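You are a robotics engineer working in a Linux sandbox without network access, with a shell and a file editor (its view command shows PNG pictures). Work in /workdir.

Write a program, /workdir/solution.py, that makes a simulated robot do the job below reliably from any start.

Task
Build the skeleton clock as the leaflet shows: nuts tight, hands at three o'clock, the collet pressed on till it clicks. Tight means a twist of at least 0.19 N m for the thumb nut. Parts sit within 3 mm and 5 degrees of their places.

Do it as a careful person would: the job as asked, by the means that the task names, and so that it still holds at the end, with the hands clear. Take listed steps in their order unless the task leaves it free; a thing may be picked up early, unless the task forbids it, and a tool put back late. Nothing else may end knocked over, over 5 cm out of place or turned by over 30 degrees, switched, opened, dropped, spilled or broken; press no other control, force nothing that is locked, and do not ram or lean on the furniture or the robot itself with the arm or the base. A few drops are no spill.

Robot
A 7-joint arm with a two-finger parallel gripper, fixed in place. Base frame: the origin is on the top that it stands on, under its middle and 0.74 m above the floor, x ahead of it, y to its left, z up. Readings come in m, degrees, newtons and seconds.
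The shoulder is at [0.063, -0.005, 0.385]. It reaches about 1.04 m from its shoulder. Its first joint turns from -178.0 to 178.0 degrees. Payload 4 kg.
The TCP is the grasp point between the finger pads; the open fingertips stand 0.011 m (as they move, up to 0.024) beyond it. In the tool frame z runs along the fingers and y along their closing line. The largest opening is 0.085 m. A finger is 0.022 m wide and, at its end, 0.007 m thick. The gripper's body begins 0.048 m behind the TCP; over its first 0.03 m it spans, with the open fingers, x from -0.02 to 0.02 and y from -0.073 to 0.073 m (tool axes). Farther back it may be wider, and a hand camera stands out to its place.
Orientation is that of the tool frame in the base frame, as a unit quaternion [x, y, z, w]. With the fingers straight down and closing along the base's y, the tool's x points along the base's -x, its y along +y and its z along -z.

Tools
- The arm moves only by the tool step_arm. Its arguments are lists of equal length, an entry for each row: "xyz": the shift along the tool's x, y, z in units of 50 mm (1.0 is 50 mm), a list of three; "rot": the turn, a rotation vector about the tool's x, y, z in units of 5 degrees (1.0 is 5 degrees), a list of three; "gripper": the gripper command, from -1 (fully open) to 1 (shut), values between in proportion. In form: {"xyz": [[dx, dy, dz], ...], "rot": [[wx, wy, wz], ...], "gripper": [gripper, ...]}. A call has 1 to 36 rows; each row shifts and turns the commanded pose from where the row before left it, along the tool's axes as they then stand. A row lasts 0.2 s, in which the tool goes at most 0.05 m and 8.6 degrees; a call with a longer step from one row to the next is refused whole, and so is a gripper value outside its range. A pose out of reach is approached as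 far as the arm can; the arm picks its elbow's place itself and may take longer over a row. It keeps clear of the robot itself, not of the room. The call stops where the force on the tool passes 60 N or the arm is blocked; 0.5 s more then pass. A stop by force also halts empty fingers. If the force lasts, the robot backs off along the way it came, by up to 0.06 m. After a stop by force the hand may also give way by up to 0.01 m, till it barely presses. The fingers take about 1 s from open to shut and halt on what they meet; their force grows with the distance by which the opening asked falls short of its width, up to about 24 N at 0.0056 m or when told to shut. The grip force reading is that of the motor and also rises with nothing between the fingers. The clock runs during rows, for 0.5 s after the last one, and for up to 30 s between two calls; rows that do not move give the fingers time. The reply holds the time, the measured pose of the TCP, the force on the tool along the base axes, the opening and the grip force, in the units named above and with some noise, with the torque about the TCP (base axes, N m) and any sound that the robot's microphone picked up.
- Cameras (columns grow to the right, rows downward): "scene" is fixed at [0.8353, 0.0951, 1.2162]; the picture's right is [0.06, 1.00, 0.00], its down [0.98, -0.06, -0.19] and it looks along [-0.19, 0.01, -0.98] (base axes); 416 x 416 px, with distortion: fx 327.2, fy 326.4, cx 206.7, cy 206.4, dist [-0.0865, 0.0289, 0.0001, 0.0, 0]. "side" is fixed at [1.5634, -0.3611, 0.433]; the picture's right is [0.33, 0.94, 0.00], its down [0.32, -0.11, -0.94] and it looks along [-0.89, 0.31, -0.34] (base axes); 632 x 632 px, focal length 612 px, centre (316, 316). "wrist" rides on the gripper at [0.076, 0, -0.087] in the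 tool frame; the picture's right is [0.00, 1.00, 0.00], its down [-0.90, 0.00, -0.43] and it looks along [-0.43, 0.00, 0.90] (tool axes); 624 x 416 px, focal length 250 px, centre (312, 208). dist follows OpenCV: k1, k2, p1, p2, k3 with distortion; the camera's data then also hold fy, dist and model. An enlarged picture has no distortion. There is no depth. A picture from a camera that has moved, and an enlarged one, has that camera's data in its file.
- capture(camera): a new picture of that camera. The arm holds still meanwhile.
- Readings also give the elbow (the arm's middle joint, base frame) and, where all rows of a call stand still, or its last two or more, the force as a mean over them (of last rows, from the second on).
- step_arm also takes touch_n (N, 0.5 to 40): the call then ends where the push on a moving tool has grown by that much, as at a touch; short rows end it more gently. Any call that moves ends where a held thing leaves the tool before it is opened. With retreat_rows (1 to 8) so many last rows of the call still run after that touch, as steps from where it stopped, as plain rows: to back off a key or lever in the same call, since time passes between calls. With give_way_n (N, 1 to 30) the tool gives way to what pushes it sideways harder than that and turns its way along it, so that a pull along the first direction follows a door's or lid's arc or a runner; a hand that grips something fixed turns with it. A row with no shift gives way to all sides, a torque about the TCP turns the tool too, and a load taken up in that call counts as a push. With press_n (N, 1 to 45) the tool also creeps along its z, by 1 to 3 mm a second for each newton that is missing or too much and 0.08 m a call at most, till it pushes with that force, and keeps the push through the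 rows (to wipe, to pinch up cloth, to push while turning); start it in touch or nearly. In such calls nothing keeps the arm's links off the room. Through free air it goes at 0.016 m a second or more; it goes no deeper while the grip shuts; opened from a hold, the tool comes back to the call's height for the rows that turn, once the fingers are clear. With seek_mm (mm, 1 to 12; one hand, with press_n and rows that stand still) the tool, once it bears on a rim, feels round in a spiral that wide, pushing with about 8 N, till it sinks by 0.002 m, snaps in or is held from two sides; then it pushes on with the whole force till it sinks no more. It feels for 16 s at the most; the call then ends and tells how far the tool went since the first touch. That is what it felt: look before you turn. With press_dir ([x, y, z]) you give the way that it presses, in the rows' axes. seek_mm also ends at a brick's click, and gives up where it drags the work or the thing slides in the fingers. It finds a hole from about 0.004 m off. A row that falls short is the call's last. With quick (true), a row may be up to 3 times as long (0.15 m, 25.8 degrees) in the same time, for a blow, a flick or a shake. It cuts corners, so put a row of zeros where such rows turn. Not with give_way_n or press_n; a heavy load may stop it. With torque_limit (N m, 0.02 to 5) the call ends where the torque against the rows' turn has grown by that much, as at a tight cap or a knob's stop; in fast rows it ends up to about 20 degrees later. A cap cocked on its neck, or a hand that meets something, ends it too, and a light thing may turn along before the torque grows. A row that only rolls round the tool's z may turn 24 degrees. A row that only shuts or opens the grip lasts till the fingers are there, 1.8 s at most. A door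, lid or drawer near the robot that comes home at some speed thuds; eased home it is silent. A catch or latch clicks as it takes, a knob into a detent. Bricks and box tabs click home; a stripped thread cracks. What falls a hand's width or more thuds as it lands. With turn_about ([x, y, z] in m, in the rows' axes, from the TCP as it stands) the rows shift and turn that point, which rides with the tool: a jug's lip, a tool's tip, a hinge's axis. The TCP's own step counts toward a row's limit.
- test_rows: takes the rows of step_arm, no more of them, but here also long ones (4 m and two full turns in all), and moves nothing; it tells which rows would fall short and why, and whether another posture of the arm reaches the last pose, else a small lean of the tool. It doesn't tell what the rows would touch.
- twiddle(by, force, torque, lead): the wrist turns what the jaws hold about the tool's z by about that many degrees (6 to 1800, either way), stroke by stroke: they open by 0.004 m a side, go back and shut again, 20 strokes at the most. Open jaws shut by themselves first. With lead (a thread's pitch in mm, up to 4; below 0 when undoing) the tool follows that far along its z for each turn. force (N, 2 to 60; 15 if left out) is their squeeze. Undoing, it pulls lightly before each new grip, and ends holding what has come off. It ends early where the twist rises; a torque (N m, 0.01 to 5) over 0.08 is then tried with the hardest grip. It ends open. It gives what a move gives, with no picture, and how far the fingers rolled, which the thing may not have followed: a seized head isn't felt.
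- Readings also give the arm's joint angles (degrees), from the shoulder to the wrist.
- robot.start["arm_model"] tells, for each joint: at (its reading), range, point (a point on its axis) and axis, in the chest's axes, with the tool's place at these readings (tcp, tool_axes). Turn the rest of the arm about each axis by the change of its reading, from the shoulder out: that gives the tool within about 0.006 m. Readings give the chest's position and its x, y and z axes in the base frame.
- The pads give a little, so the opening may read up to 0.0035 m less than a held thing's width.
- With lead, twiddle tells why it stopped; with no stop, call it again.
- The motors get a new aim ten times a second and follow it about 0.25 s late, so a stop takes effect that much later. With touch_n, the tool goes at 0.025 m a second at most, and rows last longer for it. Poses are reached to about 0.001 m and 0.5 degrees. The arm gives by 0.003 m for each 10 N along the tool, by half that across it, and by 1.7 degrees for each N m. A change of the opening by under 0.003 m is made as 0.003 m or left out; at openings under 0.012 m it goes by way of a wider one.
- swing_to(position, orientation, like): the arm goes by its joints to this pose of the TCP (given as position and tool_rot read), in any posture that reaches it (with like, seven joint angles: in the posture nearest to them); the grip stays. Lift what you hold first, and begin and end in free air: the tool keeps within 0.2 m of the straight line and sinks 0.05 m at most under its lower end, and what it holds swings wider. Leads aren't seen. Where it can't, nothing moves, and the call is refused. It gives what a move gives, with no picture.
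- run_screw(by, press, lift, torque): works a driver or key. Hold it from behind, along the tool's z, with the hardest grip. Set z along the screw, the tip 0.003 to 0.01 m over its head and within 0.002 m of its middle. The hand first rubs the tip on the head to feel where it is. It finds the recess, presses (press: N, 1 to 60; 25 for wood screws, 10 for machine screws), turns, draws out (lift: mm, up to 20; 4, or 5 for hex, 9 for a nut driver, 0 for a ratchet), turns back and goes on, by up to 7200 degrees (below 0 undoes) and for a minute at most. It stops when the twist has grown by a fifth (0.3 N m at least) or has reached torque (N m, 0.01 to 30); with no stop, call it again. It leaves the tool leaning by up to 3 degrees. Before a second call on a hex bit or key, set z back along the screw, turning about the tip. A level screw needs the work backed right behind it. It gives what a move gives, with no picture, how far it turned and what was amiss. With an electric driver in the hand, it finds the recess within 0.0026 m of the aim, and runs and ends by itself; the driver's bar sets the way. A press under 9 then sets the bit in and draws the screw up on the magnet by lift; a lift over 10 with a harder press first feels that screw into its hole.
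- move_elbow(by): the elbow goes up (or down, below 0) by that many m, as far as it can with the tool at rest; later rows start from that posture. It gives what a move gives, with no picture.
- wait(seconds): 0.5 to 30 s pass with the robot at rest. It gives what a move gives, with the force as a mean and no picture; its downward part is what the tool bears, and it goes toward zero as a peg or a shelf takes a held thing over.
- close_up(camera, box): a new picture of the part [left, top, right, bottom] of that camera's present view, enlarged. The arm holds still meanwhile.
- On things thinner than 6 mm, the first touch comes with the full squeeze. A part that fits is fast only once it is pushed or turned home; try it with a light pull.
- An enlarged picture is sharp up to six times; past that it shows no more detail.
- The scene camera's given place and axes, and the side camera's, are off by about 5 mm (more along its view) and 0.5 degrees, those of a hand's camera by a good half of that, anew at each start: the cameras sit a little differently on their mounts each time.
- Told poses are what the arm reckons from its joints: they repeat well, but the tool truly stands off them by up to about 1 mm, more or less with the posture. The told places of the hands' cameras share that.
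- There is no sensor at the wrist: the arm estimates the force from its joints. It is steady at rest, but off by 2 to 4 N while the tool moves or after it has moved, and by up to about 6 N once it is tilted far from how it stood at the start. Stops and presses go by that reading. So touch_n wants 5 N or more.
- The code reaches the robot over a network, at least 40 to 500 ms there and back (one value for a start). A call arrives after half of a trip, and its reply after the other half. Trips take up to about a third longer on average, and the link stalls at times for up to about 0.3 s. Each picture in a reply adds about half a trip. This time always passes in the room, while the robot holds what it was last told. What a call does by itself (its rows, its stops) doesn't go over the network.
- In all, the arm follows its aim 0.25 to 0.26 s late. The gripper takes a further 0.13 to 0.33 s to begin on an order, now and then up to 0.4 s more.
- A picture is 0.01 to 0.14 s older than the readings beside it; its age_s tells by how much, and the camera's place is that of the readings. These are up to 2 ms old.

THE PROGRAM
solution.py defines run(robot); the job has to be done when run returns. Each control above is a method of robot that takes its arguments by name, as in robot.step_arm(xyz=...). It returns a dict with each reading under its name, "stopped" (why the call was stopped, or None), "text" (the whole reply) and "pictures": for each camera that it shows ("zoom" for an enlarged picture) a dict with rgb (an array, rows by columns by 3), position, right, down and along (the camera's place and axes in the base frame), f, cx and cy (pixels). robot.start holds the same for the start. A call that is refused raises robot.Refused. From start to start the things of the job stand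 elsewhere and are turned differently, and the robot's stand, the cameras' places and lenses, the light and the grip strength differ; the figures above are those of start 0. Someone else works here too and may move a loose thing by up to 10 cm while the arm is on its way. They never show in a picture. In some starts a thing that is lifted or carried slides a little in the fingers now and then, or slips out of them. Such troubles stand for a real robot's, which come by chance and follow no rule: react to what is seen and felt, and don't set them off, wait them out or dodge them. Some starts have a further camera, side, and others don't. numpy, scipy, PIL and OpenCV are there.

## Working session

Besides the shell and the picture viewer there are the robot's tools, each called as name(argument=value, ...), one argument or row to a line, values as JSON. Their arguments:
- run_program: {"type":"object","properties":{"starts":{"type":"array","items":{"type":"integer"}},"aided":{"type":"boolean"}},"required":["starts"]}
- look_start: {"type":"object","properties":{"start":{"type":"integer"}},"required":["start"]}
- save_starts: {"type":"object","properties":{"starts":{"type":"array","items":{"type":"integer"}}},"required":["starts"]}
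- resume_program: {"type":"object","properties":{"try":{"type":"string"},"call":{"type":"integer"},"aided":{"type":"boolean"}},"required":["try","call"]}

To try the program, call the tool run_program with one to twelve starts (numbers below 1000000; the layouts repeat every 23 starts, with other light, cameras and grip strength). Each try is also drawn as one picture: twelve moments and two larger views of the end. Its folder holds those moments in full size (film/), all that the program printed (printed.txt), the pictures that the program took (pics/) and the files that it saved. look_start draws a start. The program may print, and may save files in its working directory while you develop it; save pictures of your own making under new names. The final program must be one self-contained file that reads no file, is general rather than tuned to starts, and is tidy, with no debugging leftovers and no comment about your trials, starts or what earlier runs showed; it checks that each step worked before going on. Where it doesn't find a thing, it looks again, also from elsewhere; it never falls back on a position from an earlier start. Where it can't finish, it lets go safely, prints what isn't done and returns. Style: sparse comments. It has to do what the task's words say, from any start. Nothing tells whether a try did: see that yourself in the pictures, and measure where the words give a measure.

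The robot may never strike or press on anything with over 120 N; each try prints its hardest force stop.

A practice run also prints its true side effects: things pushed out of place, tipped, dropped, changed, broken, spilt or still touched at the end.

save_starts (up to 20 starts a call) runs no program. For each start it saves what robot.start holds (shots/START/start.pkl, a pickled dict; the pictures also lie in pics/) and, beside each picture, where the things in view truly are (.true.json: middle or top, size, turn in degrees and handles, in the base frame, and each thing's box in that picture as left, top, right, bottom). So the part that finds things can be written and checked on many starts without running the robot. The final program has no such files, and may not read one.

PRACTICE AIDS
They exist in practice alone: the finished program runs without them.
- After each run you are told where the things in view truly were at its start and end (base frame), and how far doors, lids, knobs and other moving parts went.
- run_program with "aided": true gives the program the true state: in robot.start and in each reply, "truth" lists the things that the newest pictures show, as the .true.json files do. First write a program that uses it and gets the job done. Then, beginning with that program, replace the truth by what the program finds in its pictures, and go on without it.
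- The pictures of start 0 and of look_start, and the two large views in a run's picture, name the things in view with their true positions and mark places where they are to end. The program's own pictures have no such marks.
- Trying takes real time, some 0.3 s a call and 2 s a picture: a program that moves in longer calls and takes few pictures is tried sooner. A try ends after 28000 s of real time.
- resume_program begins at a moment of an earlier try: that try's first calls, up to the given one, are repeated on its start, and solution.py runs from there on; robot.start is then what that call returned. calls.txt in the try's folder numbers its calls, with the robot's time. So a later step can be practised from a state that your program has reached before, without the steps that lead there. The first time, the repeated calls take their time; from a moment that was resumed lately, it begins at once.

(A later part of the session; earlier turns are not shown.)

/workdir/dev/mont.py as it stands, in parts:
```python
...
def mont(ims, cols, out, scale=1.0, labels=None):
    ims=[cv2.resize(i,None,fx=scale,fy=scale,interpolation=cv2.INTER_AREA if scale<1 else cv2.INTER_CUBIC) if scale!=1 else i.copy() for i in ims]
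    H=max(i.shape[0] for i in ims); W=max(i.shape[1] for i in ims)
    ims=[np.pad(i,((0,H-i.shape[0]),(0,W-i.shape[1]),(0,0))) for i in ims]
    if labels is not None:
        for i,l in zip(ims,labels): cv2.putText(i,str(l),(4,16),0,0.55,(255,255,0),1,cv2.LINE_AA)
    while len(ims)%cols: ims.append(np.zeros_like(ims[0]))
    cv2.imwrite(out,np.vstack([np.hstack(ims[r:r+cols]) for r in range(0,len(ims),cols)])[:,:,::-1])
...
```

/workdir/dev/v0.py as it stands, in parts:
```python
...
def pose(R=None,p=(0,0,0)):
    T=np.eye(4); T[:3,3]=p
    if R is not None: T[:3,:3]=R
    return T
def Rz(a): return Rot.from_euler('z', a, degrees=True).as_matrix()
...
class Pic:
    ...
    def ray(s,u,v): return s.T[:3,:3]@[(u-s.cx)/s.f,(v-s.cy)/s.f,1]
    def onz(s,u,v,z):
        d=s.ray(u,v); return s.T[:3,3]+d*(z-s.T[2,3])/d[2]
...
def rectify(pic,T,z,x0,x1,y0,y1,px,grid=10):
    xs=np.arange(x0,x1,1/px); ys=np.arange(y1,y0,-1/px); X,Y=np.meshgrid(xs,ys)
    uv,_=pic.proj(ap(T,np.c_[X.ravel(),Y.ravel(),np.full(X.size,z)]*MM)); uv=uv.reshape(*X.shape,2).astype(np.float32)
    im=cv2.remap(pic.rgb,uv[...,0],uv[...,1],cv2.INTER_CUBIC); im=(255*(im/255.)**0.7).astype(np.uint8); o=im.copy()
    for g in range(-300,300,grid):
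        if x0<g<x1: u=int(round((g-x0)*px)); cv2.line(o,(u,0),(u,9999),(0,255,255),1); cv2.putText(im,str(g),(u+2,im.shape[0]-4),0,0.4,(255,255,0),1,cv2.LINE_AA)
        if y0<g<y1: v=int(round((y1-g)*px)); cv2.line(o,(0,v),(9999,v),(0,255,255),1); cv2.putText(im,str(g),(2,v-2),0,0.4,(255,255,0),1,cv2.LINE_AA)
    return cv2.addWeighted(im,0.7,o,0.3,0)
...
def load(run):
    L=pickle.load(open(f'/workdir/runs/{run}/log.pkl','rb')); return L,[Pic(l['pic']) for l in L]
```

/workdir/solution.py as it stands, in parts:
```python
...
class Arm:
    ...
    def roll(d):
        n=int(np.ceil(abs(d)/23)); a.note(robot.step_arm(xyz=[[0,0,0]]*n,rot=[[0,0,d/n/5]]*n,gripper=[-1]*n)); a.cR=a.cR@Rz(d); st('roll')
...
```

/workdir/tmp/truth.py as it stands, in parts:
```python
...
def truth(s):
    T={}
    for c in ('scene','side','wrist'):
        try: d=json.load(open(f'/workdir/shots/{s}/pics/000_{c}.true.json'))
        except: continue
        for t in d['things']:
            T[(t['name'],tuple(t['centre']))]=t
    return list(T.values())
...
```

View /workdir/start0/pics/000_scene.png

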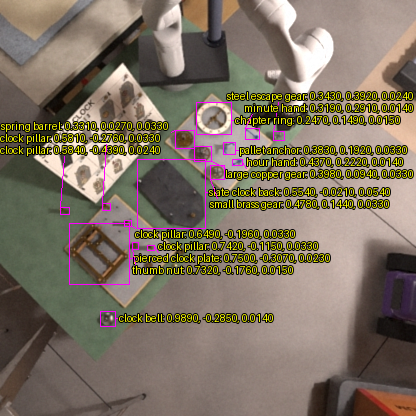

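View /workdir/start0/pics/000_side.png

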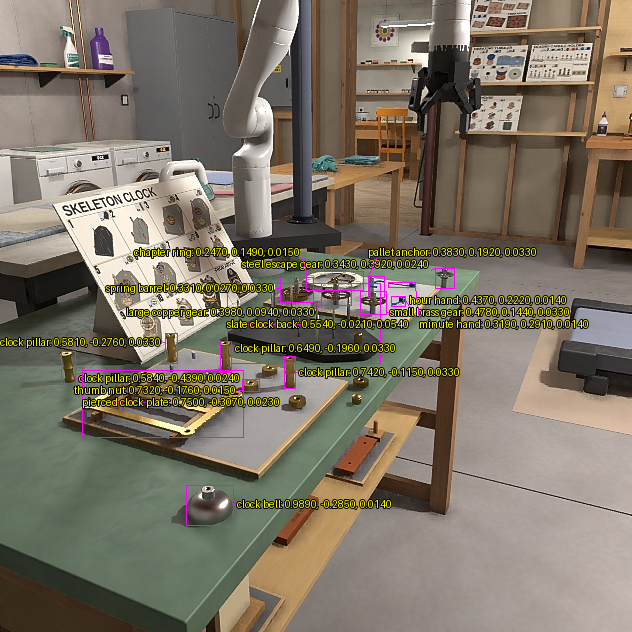

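```bash
cd /workdir; cat tmp/truth.py; python3 - <<'E'
import sys; sys.path.insert(0,'tmp')
from truth import truth
import numpy as np
print(truth(0)[0]); print(truth(0)[1])
for s in range(23):
    t=truth(s); out=[]
    for x in t:
        p=x.get('middle',x.get('top')); n=x['name']
        k={'slate clock back':'SL','clock pillar':'P','spring barrel':'ba','large copper gear':'co','small brass gear':'sm','steel escape gear':'es','pallet anchor':'an','pierced clock plate':'PL','clock bell':'be','thumb nut':'n','chapter ring':'ri','hour hand':'h','minute hand':'m'}.get(n,n)
        r=np.hypot(p[0]-0.06,p[1]); az=np.degrees(np.arctan2(p[1],p[0]-0.06))
        out.append((k,r,az,x.get('turn')))
    print(s,' '.join(f"{k}:{r*100:.0f}/{az:.0f}"+(f"/{tn:.0f}" if k in('SL',) and np.isscalar(tn) else '') for k,r,az,tn in sorted(out,key=lambda o:o[0])))
E
```

```text
import json,glob,numpy as np
def truth(s):
    T={}
    for c in ('scene','side','wrist'):
        try: d=json.load(open(f'/workdir/shots/{s}/pics/000_{c}.true.json'))
        except: continue
        for t in d['things']:
            T[(t['name'],tuple(t['centre']))]=t
    return list(T.values())
if __name__=='__main__':
    import collections
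    A=collections.defaultdict(list)
    for s in range(40):
        for t in truth(s): A[t['name']].append((s,t))
    for n,l in A.items():
        print(n,len(l),set(tuple(t['size']) for s,t in l),collections.Counter((tuple(t['foot_top_z']),t['tilt']) for s,t in l))
        r=[np.hypot(*t['centre'][:2]) for s,t in l]; print('   r',min(r),max(r), 'keys', set(k for s,t in l for k in t))
    for s in list(range(40)):
        b=[t for t in truth(s) if t['name']=='slate clock back'][0]
        print(s,b['centre'],b['yaw'],[ (t['name'],t['tilt']) for t in truth(s) if t['tilt']], len(truth(s)))
{'name': 'slate clock back', 'centre': [0.554, -0.021, 0.054], 'size': [0.152, 0.273, 0.108], 'yaw': -50.0, 'tilt': 0, 'foot_top_z': [0.0, 0.108], 'box': [32, 103, 211, 244]}
{'name': 'clock pillar', 'centre': [0.584, -0.439, 0.024], 'size': [0.015, 0.015, 0.048], 'yaw': -165.0, 'tilt': 0, 'foot_top_z': [0.0, 0.048]}Traceback (most recent call last):
  File "<stdin>", line 10, in <module>
TypeError: 'NoneType' object is not subscriptable
```

```bash
cd /workdir; python3 - <<'E'
import pickle,numpy as np
for s in (0,1,5):
    d=pickle.load(open(f'shots/{s}/start.pkl','rb'))
    print({k:v for k,v in d.items() if k not in('pictures','text')})
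print(d['text'][:1500])
print({k:(v if k!='rgb' else v.shape) for k,v in d['pictures']['scene'].items()})
E
cat dev/mont.py
```

```text
{'stopped': None, 'time_s': 0.0, 'position': [0.4543, 0.2976, 0.3711], 'tool_rot': [0.0, 1.0, 0.0, 0.0], 'ft_force': [0.0, 0.0, 0.0], 'moment': [0.0, 0.0, 0.0], 'grip_width': 0.0851, 'grip_force': 0.2, 'joint angles': [31.3, 27.3, -9.0, 77.6, 4.2, 75.5, 139.7], 'elbow': [0.227, 0.0949, 0.759], 'chest position': [0.0002, 0.0001, 0.3848], 'chest axes': [[1.0, 0.0004, 0.0], [-0.0004, 1.0, 0.0], [0.0, 0.0, 1.0]], 'arm_model': {'at': [31.33, 27.29, -8.96, 77.57, 4.24, 75.51, 139.65], 'range': [[-175.0, 175.0], [-126.0, 126.0], [-175.0, 175.0], [2.0, 145.0], [-175.0, 175.0], [-117.0, 117.0], [-175.0, 175.0]], 'point': [[0.06, 0.0, -0.1283], [0.0628, -0.0046, 0.0], [0.1485, 0.0401, 0.187], [0.2268, 0.0952, 0.3744], [0.3765, 0.2308, 0.3226], [0.4545, 0.2974, 0.296], [0.4543, 0.2974, 0.1285]], 'axis': [[0.0, 0.0, 1.0], [-0.52, 0.8541, 0.0], [-0.3916, -0.2384, -0.8887], [-0.6319, 0.7718, 0.0714], [-0.7375, -0.627, 0.2509], [-0.6478, 0.7618, -0.0002], [0.0005, 0.0006, 1.0]], 'slides': [False, False, False, False, False, False, False], 'tcp': [0.4543, 0.2973, -0.0135], 'tool_axes': [[-1.0, -0.0005, 0.0005], [-0.0005, 1.0, -0.0006], [-0.0005, -0.0006, -1.0]]}}
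{'stopped': None, 'time_s': 0.0, 'position': [0.4936, 0.1552, 0.3435], 'tool_rot': [0.0, 1.0, 0.001, 0.002], 'ft_force': [0.0, 0.0, 0.0], 'moment': [0.0, 0.0, 0.0], 'grip_width': 0.0853, 'grip_force': 0.1, 'joint angles': [-9.0, 30.5, -45.2, 87.2, 22.3, 71.4, 140.7], 'elbow': [0.266, -0.04, 0.7501], 'chest position': [0.0, -0.0001, 0.3846], 'chest axes': [[1.0, 0.0002, 0.0], [-0.0002, 1.0, 0.0], [0.0, 0.0, 1.0]], 'arm_model': {'at': [-8.97, 30.45, -45.2, 87.24, 22.27, 71.43, 140.68], 'range': [[-175.0, 175.0], [-126.0, 126.0], [-175.0, 175.0], [2.0, 145.0], [-175.0, 175.0], [-117.0, 117.0], [-175.0, 175.0]], 'point': [[0.06, 0.0, -0.1283], [0.0592, -0.0053, 0.0], [0.1635, -0.0282, 0.1814], [0.2657, -0.0398, 0.3651], [0.4155, 0.0906, 0.3016], [0.4931, 0.1545, 0.2682], [0.4934, 0.155, 0.1008]], 'axis': [[0.0, 0.0, 1.0], [0.1559, 0.9878, 0.0], [-0.5006, 0.079, -0.8621], [-0.4943, 0.7914, 0.3596], [-0.7339, -0.6016, 0.3153], [-0.634, 0.7734, 0.0], [-0.0027, -0.0022, 1.0]], 'slides': [False, False, False, False, False, False, False], 'tcp': [0.4938, 0.1553, -0.0413], 'tool_axes': [[-1.0, -0.0004, -0.0027], [-0.0004, 1.0, 0.0022], [0.0027, 0.0022, -1.0]]}}
{'stopped': None, 'time_s': 0.0, 'position': [0.4375, 0.1431, 0.3743], 'tool_rot': [-0.001, 1.0, 0.0, 0.001], 'ft_force': [0.0, 0.0, 0.0], 'moment': [0.0, 0.0, 0.0], 'grip_width': 0.0851, 'grip_force': 0.2, 'joint angles': [-10.6, 19.8, -42.5, 94.1, 14.0, 71.4, 145.4], 'elbow': [0.195, -0.0321, 0.7821], 'chest position': [0.0001, 0.0, 0.3848], 'chest axes': [[1.0, 0.0002, 0.0], [-0.0002, 1.0, 0.0], [0.0, 0.0, 1.0]], 'arm_model': {'at': [-10.63, 19.82, -42.53, 94.13, 14.01, 71.41, 145.39], 'range': [[-175.0, 175.0], [-126.0, 126.0], [-175.0, 175.0], [2.0, 145.0], [-175.0, 175.0], [-117.0, 117.0], [-175.0, 175.0]], 'point': [[0.06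, 0.0, -0.1283], [0.059, -0.0053, 0.0], [0.128, -0.0247, 0.1979], [0.195, -0.0325, 0.3973], [0.3544, 0.0853, 0.3327], [0.4369, 0.1426, 0.2991], [0.4371, 0.1429, 0.1316]], 'axis': [[0.0, 0.0, 1.0], [0.1845, 0.9828, 0.0], [-0.3333, 0.0626, -0.9407], [-0.489, 0.8416, 0.2292], [-0.78, -0.5395, 0.3171], [-0.569, 0.8224, -0.0004], [-0.0017, -0.0007, 1.0]], 'slides': [False, False, False, False, False, False, False], 'tcp': [0.4374, 0.143, -0.0104], 'tool_axes': [[-1.0, -0.0012, -0.0017], [-0.0012, 1.0, 0.0007], [0.0017, 0.0007, -1.0]]}}
time_s: 0.0
position: [0.4375, 0.1431, 0.3743]
tool_rot: [-0.001, 1.0, 0.0, 0.001]
ft_force: [0.0, 0.0, 0.0]
moment: [0.0, 0.0, 0.0]
grip_width: 0.0851
grip_force: 0.2
joint angles: [-10.6, 19.8, -42.5, 94.1, 14.0, 71.4, 145.4]
elbow: [0.195, -0.0321, 0.7821]
chest position: [0.0001, 0.0, 0.3848]
chest axes: [[1.0, 0.0002, 0.0], [-0.0002, 1.0, 0.0], [0.0, 0.0, 1.0]]
{'position': array([ 0.7457, -0.1787,  1.1828]), 'right': array([0.6603, 0.751 , 0.    ]), 'down': array([ 0.7433, -0.6534, -0.1434]), 'along': array([-0.1077,  0.0947, -0.9897]), 'f': 386.1, 'cx': 206.7, 'cy': 206.4, 'fy': 385.1, 'dist': array([-0.0865,  0.0289,  0.0001,  0.    ,  0.    ]), 'model': 'radial', 'age_s': 0.09, 'rgb': (416, 416, 3)}
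import cv2, numpy as np, pickle, sys
def mont(ims, cols, out, scale=1.0, labels=None):
    ims=[cv2.resize(i,None,fx=scale,fy=scale,interpolation=cv2.INTER_AREA if scale<1 else cv2.INTER_CUBIC) if scale!=1 else i.copy() for i in ims]
    H=max(i.shape[0] for i in ims); W=max(i.shape[1] for i in ims)
    ims=[np.pad(i,((0,H-i.shape[0]),(0,W-i.shape[1]),(0,0))) for i in ims]
    if labels is not None:
        for i,l in zip(ims,labels): cv2.putText(i,str(l),(4,16),0,0.55,(255,255,0),1,cv2.LINE_AA)
    while len(ims)%cols: ims.append(np.zeros_like(ims[0]))
    cv2.imwrite(out,np.vstack([np.hstack(ims[r:r+cols]) for r in range(0,len(ims),cols)])[:,:,::-1])
if __name__=='__main__':
    L=pickle.load(open(sys.argv[1]+'/log.pkl','rb')); idx=eval(sys.argv[2]); cols=int(sys.argv[3]); sc=float(sys.argv[4]) if len(sys.argv)>4 else 1
    mont([L[i]['pic']['rgb'] for i in idx],cols,'/workdir/tmp/m.png',sc,[f"{i} {L[i]['tag']}" for i in idx])
```

```bash
cd /workdir; python3 - <<'E'
import sys; sys.path.insert(0,'tmp')
from truth import truth
import numpy as np
for s in range(23):
    t=truth(s); out=[]
    for x in t:
        p=x['centre']; n=x['name']
        k={'slate clock back':'SL','clock pillar':'P','spring barrel':'ba','large copper gear':'co','small brass gear':'sm','steel escape gear':'es','pallet anchor':'an','pierced clock plate':'PL','clock bell':'be','thumb nut':'n','chapter ring':'ri','hour hand':'h','minute hand':'m'}.get(n,n)
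        r=np.hypot(p[0]-0.06,p[1]); az=np.degrees(np.arctan2(p[1],p[0]-0.06))
        out.append((k,r,az,x['yaw']))
    print(s,' '.join(f"{k}:{r*100:.0f}/{az:.0f}"+(f"/y{(tn-az+180)%360-180:.0f}" if k in('SL','PL','ri','an','h','m') else '') for k,r,az,tn in sorted(out,key=lambda o:o[0])))
E
```

```text
0 P:68/-40 P:62/-18 P:59/-28 P:69/-10 PL:76/-24/y159 SL:49/-2/y-48 an:38/31/y104 ba:27/6 be:97/-17 co:35/16 es:48/54 h:44/30/y176 m:39/48/y87 n:69/-15 ri:24/39/y96 sm:44/19
1 P:17/-38 P:31/-21 P:24/-14 P:45/-32 PL:32/-52/y97 SL:47/-10/y-117 an:73/5/y132 ba:56/17 be:49/-54 co:59/8 es:70/-6 h:81/4/y94 m:82/13/y34 n:41/-36 ri:70/21/y26 sm:66/3
2 P:16/-56 P:30/-44 P:13/-37 P:34/-33 PL:35/-61/y109 SL:41/-14/y58 an:68/3/y171 ba:51/15 be:51/-59 co:59/1 es:47/-1 h:71/-2/y115 m:77/10/y35 n:38/-40 ri:67/22/y62 sm:75/6
3 P:62/-32 P:69/-10 P:59/-28 P:68/-18 PL:76/-24/y159 SL:48/-6/y144 an:42/34/y-19 ba:27/6 be:85/-15 co:37/14 es:37/60 h:47/37/y7 m:39/48/y87 n:69/-15 ri:25/34/y4 sm:44/20
4 P:20/-24 P:37/-36 P:21/-15 P:28/-22 PL:28/-56/y101 SL:46/-7/y-134 an:75/15/y171 ba:55/21 be:44/-56 co:60/13 es:64/-5 h:83/11/y-41 m:81/16/y32 n:41/-38 ri:69/25/y23 sm:64/5
5 P:13/-18 P:37/-33 P:25/-12 P:33/-27 PL:32/-52/y97 SL:46/-7/y-140 an:71/9/y36 ba:58/18 be:49/-54 co:61/9 es:70/-7 h:81/4/y-115 m:82/12/y33 n:45/-35 ri:74/23/y134 sm:68/2
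6 P:13/-22 P:24/-28 P:24/-13 P:27/-21 PL:27/-53/y98 SL:39/-3/y48 an:70/16/y-171 ba:54/22 be:44/-55 co:60/11 es:45/16 h:80/9/y126 m:79/15/y30 n:34/-31 ri:68/27/y122 sm:70/7
7 P:19/-41 P:32/-38 P:28/-32 P:32/-32 PL:38/-59/y104 SL:50/-13/y62 an:70/3/y42 ba:54/10 be:54/-58 co:62/5 es:92/9 h:78/-4/y-61 m:80/8/y37 n:42/-44 ri:68/15/y30 sm:68/-5
8 P:26/-30 P:35/-29 P:26/-15 P:47/-45 PL:32/-52/y97 SL:48/-5/y52 an:71/9/y36 ba:56/17 be:49/-54 co:61/9 es:90/16 h:81/5/y127 m:82/12/y33 n:41/-36 ri:70/21/y24 sm:76/12
9 P:18/-53 P:37/-43 P:30/-36 P:38/-33 PL:38/-59/y104 SL:48/-13/y58 an:72/3/y87 ba:56/11 be:54/-58 co:62/4 es:68/-12 h:81/0/y-95 m:82/9/y39 n:45/-43 ri:69/16/y32 sm:68/-2
10 P:23/-47 P:29/-46 P:30/-30 P:45/-47 PL:34/-61/y108 SL:49/-11/y62 an:73/8/y-129 ba:52/15 be:50/-59 co:57/7 es:69/-3 h:78/3/y66 m:78/11/y33 n:40/-43 ri:68/22/y-144 sm:62/-1
11 P:26/-22 P:36/-38 P:18/-41 P:33/-28 PL:33/-54/y100 SL:49/-8/y-116 an:71/9/y36 ba:56/17 be:49/-55 co:61/9 es:90/12 h:81/5/y109 m:82/12/y33 n:40/-37 ri:68/21/y-158 sm:66/2
12 P:13/-23 P:27/-24 P:20/-16 P:32/-23 PL:27/-53/y98 SL:44/-3/y66 an:72/15/y-67 ba:54/22 be:44/-55 co:57/12 es:81/22 h:71/5/y-71 m:79/15/y30 n:41/-35 ri:68/25/y20 sm:62/6
13 P:18/-28 P:45/-38 P:24/-22 P:28/-26 PL:32/-52/y97 SL:46/-4/y49 an:74/11/y107 ba:56/17 be:61/-17 co:61/9 es:89/17 h:84/5/y-148 m:82/12/y33 n:41/-36 ri:70/21/y24 sm:68/1
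14 P:13/-39 P:30/-29 P:26/-18 P:27/-34 PL:33/-53/y98 SL:46/-4/y39 an:73/10/y-131 ba:56/17 be:49/-54 co:61/9 es:67/-9 h:89/6/y37 m:82/12/y33 n:41/-36 ri:73/24/y77 sm:66/2
15 P:30/-12 P:48/-32 P:32/2 P:37/-7 PL:33/-34/y79 SL:53/4/y41 an:80/14/y-101 ba:65/21 be:32/-60 co:69/14 es:59/15 h:92/8/y-80 m:90/16/y29 n:45/-21 ri:79/24/y21 sm:73/8
16 P:24/-24 P:45/-36 P:13/-27 P:37/-30 PL:32/-52/y97 SL:46/-5/y52 an:71/9/y36 ba:56/17 be:49/-54 co:61/9 es:89/14 h:76/5/y59 m:82/12/y33 n:41/-36 ri:73/21/y15 sm:66/2
17 P:47/-25 P:65/-9 P:51/-21 P:61/-8 PL:66/-21/y156 SL:44/6/y130 an:40/51/y66 ba:23/26 be:77/-11 co:32/31 es:49/58 h:46/47/y85 m:42/60/y71 n:57/-12 ri:27/66/y-74 sm:41/31
18 P:21/-25 P:49/-45 P:33/-22 P:51/-33 PL:37/-51/y96 SL:55/-13/y-139 an:74/6/y39 ba:58/13 be:48/-73 co:64/6 es:93/12 h:86/-1/y-54 m:84/10/y35 n:46/-37 ri:72/17/y28 sm:69/-1
19 P:16/-47 P:47/-46 P:25/-22 P:34/-23 PL:32/-52/y98 SL:44/-7/y52 an:71/9/y128 ba:56/17 be:48/-54 co:62/9 es:92/13 h:81/4/y-67 m:82/12/y33 n:40/-35 ri:70/21/y24 sm:68/1
20 P:25/-66 P:35/-44 P:19/-42 P:42/-37 PL:38/-59/y104 SL:49/-9/y53 an:72/7/y55 ba:54/10 be:54/-58 co:60/0 es:79/3 h:79/-4/y-110 m:80/8/y37 n:47/-44 ri:68/15/y30 sm:66/-4
21 P:27/-41 P:38/-37 P:14/-44 P:50/-49 PL:38/-59/y104 SL:50/-18/y68 an:77/6/y135 ba:54/10 be:54/-58 co:60/2 es:73/-9 h:82/1/y36 m:80/8/y37 n:47/-42 ri:71/15/y-60 sm:66/-4
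22 P:19/-20 P:44/-39 P:27/-5 P:38/-22 PL:32/-43/y88 SL:48/-2/y45 an:74/13/y34 ba:60/19 be:48/-48 co:65/12 es:62/2 h:84/4/y107 m:86/14/y31 n:43/-29 ri:77/25/y18 sm:69/5
```

```bash
cd /workdir; python3 - <<'E'
import sys; sys.path.insert(0,'dev')
from v0 import *; from mont import mont
ims=[]
for r in ('009_start1','009_start13','009_start14'):
    L,P=load(r); print(r,len(L),[l['tag'] for l in L][-2:], P[0].T[:3,3], P[0].f)
L,P=load('009_start13')
T=pose(Rz(-90),(0,0,0))
a=rectify(P[0],pose(),0,-200,1100,-700,700,0.6,100)
mont([a,P[-1].rgb],2,'tmp/m.png')
E
ls runs/009_start13 runs/009_start13/pics | head -40
```

```text
009_start1 11 ['scene', 'side'] [ 0.827 -0.31   1.478] 489.8
009_start13 11 ['scene', 'side'] [ 0.926 -0.009  1.122] 317.1
009_start14 11 ['scene', 'side'] [ 0.941 -0.025  1.157] 383.9
runs/009_start13:
calls.txt
film
film.png
log.pkl
pics
printed.txt
solution.py

runs/009_start13/pics:
000_scene.json
000_scene.png
000_side.json
000_side.png
000_wrist.json
000_wrist.png
013_zoom.json
013_zoom.png
014_zoom.json
014_zoom.png
015_zoom.json
015_zoom.png
016_zoom.json
016_zoom.png
017_zoom.json
017_zoom.png
018_zoom.json
018_zoom.png
019_zoom.json
019_zoom.png
020_zoom.json
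020_zoom.png
021_zoom.json
021_zoom.png
023_zoom.json
023_zoom.png
024_side.json
024_side.png
```

View /workdir/tmp/m.png

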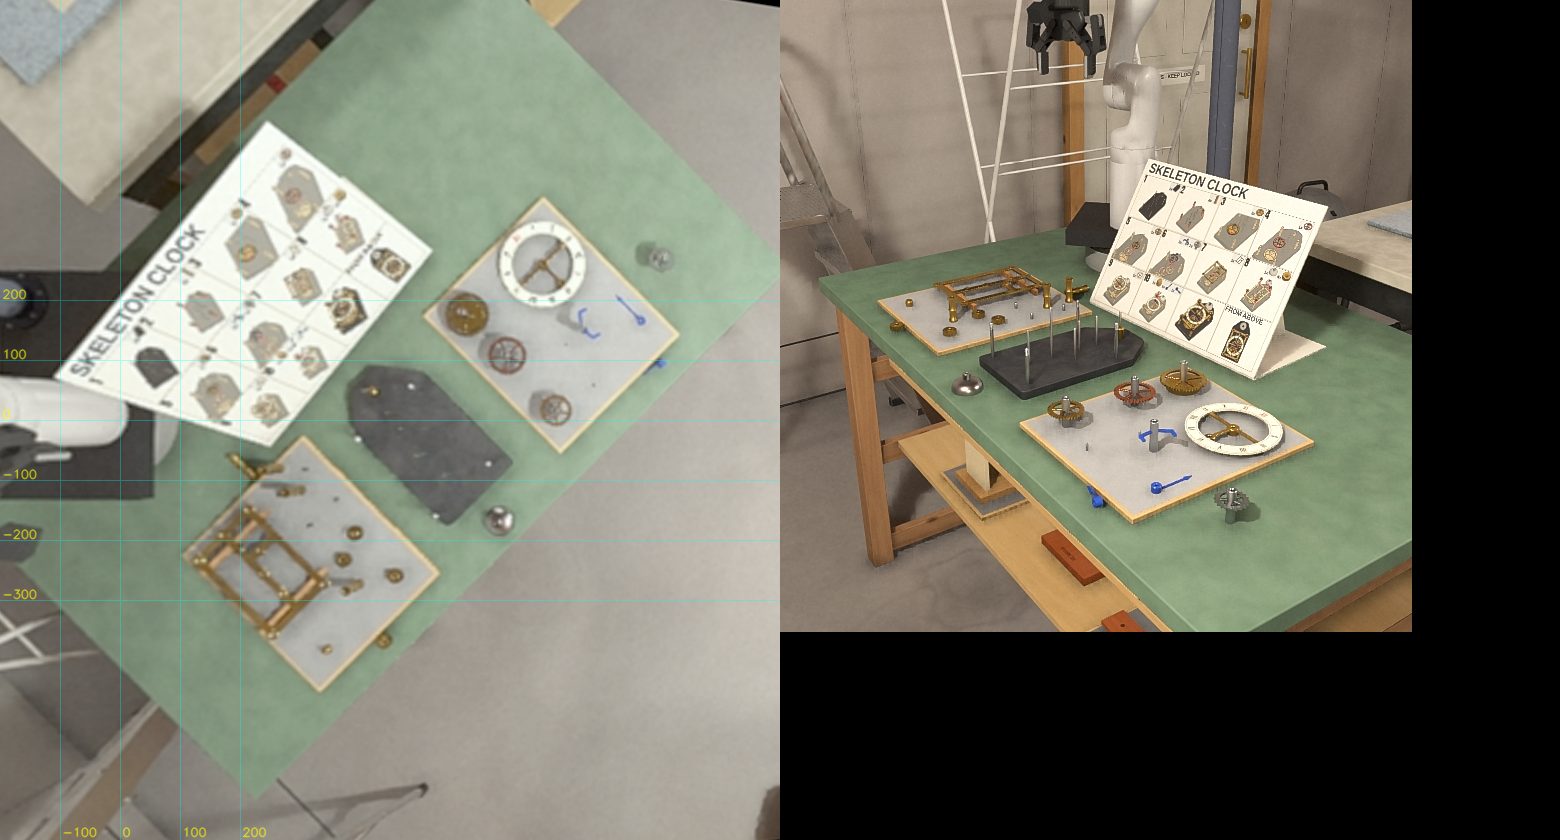

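```bash
cd /workdir; python3 - <<'E'
import sys; sys.path.insert(0,'dev')
from v0 import *
L,P=load('009_start13')
def tri(a,b):
    A=np.array([a[0]/.6-200,700-a[1]/.6,0])*1e-3; C1=P[0].T[:3,3]; d1=A-C1; C2=P[-1].T[:3,3]; d2=P[-1].ray(b[0]-780,b[1])
    t=np.linalg.lstsq(np.c_[d1,-d2],C2-C1,rcond=None)[0]; X1,X2=C1+t[0]*d1,C2+t[1]*d2; return (X1+X2)*500,np.linalg.norm(X1-X2)*1000
Q=[tri(a,b) for a,b in (((55,378),(1150,160)),((267,122),(1328,206)),((432,250),(1253,378)),((272,446),(1090,303)))]
for q in Q: print(q)
X=np.array([q[0] for q in Q]); print(np.linalg.norm(X-np.roll(X,1,0),axis=1))
print('prop foot',P[-1].onz(1325-780,346,0)*1000,P[-1].onz(1255-780,380,0)*1000)
print('stand corner',tri((153,497),(1066,230)))
E
python3 - <<'E'
import sys; sys.path.insert(0,'/workdir/dev')
from mont import mont; import cv2
ims=[cv2.imread(f'/workdir/shots/{s}/pics/000_scene.png')[:,:,::-1] for s in (2,3,6,15,17,18,21,22)]
mont(ims,4,'/workdir/tmp/m.png',1,(2,3,6,15,17,18,21,22))
E
```

```text
(array([124.659,  46.38 , 249.971]), np.float64(12.509752165247304))
(array([404.535, 372.647, 259.257]), np.float64(13.16427198364588))
(array([520.573, 276.66 ,  -3.639]), np.float64(14.928671428903284))
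(array([247.549, -49.966, -13.038]), np.float64(12.990066525224483))
[305.873 429.961 302.973 425.811]
prop foot [389.542 389.618   0.   ] [539.136 272.836   0.   ]
stand corner (array([ 131.649, -123.804,   96.169]), np.float64(12.027940634962611))
```

View /workdir/tmp/m.png

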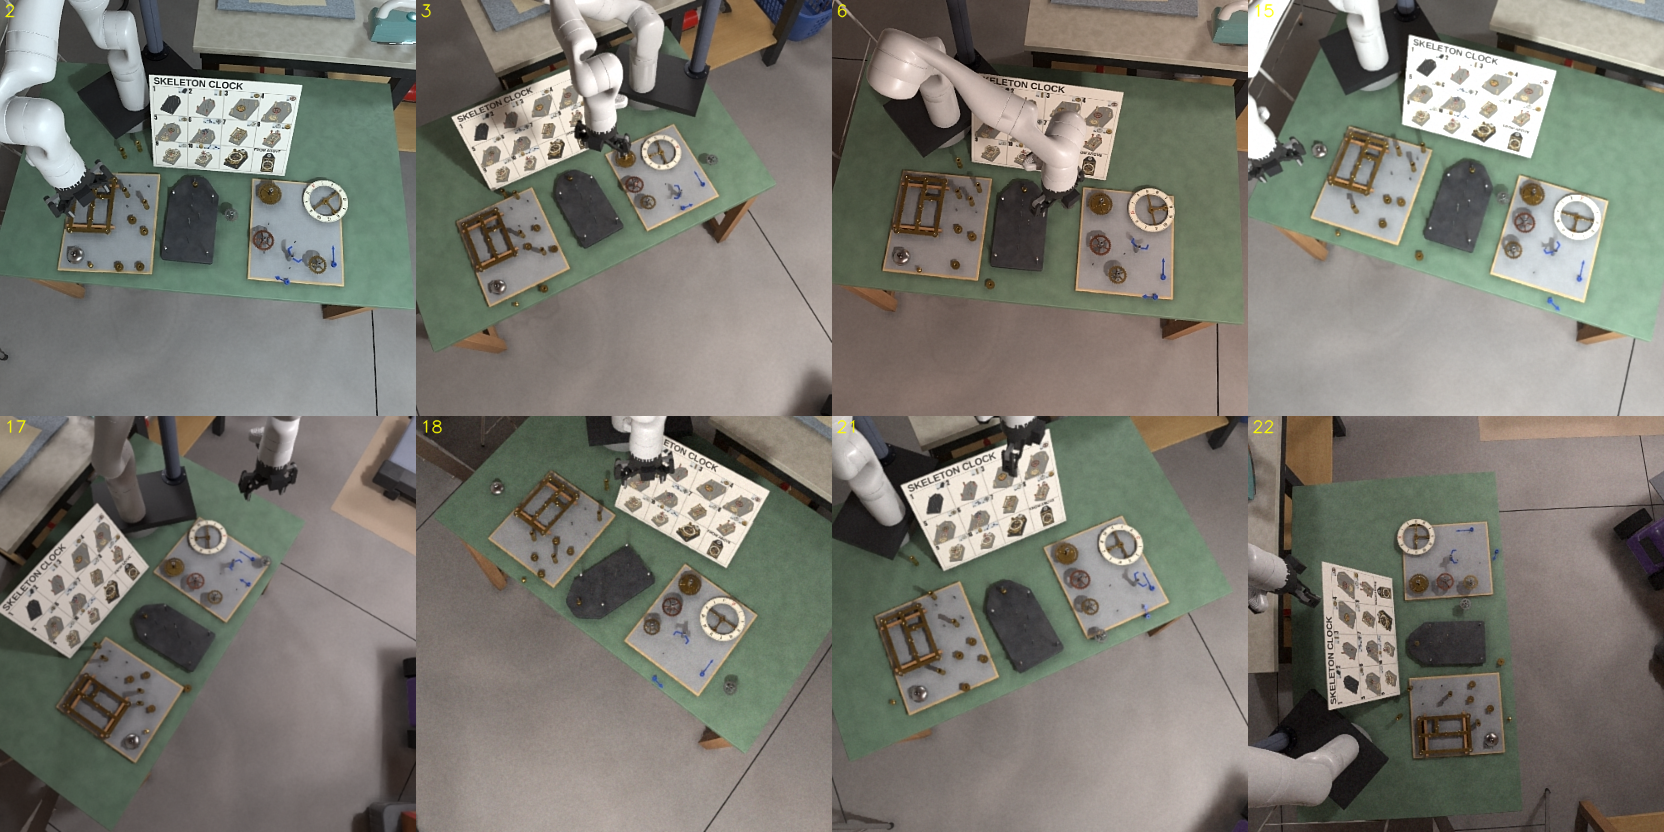

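```bash
cd /workdir; python3 dev/mont.py runs/006_start0 "[1,3,13,17,21,25,27,29]" 4 0.62; cat dev/m2.py | head -50
```

```text
import sys; sys.path[:0]=['/workdir/dev','/workdir/tmp']
from v0 import *; from mont import mont; from truth import truth
L,P=load('006_start0'); TT={t['name']:t for t in truth(0)}
cam=pickle.load(open('/workdir/tmp/c006.pkl','rb'))[0]
for p in P: p.T=p.told@cam
def fr(n): t=TT[n]; return pose(Rz(t['yaw']),(*t['centre'][:2],t['foot_top_z'][0]))
ims=[rectify(P[7],fr('minute hand'),2,-15,15,-40,40,7,5),rectify(P[11],fr('hour hand'),2,-15,15,-40,40,7,5),rectify(P[15],fr('pallet anchor'),33,-32,32,-40,40,7,5),rectify(P[31],fr('chapter ring'),11,-75,75,-75,75,3.7,10)]
H=560; cv2.imwrite('/workdir/tmp/m1.png',np.hstack([np.pad(i,((0,H-i.shape[0]),(0,4),(0,0))) for i in ims])[:,:,::-1])
mont([rectify(P[i],fr('slate clock back'),14,-90,90,-150,150,3,20) for i in (37,47,52)],3,'/workdir/tmp/m.png')
```

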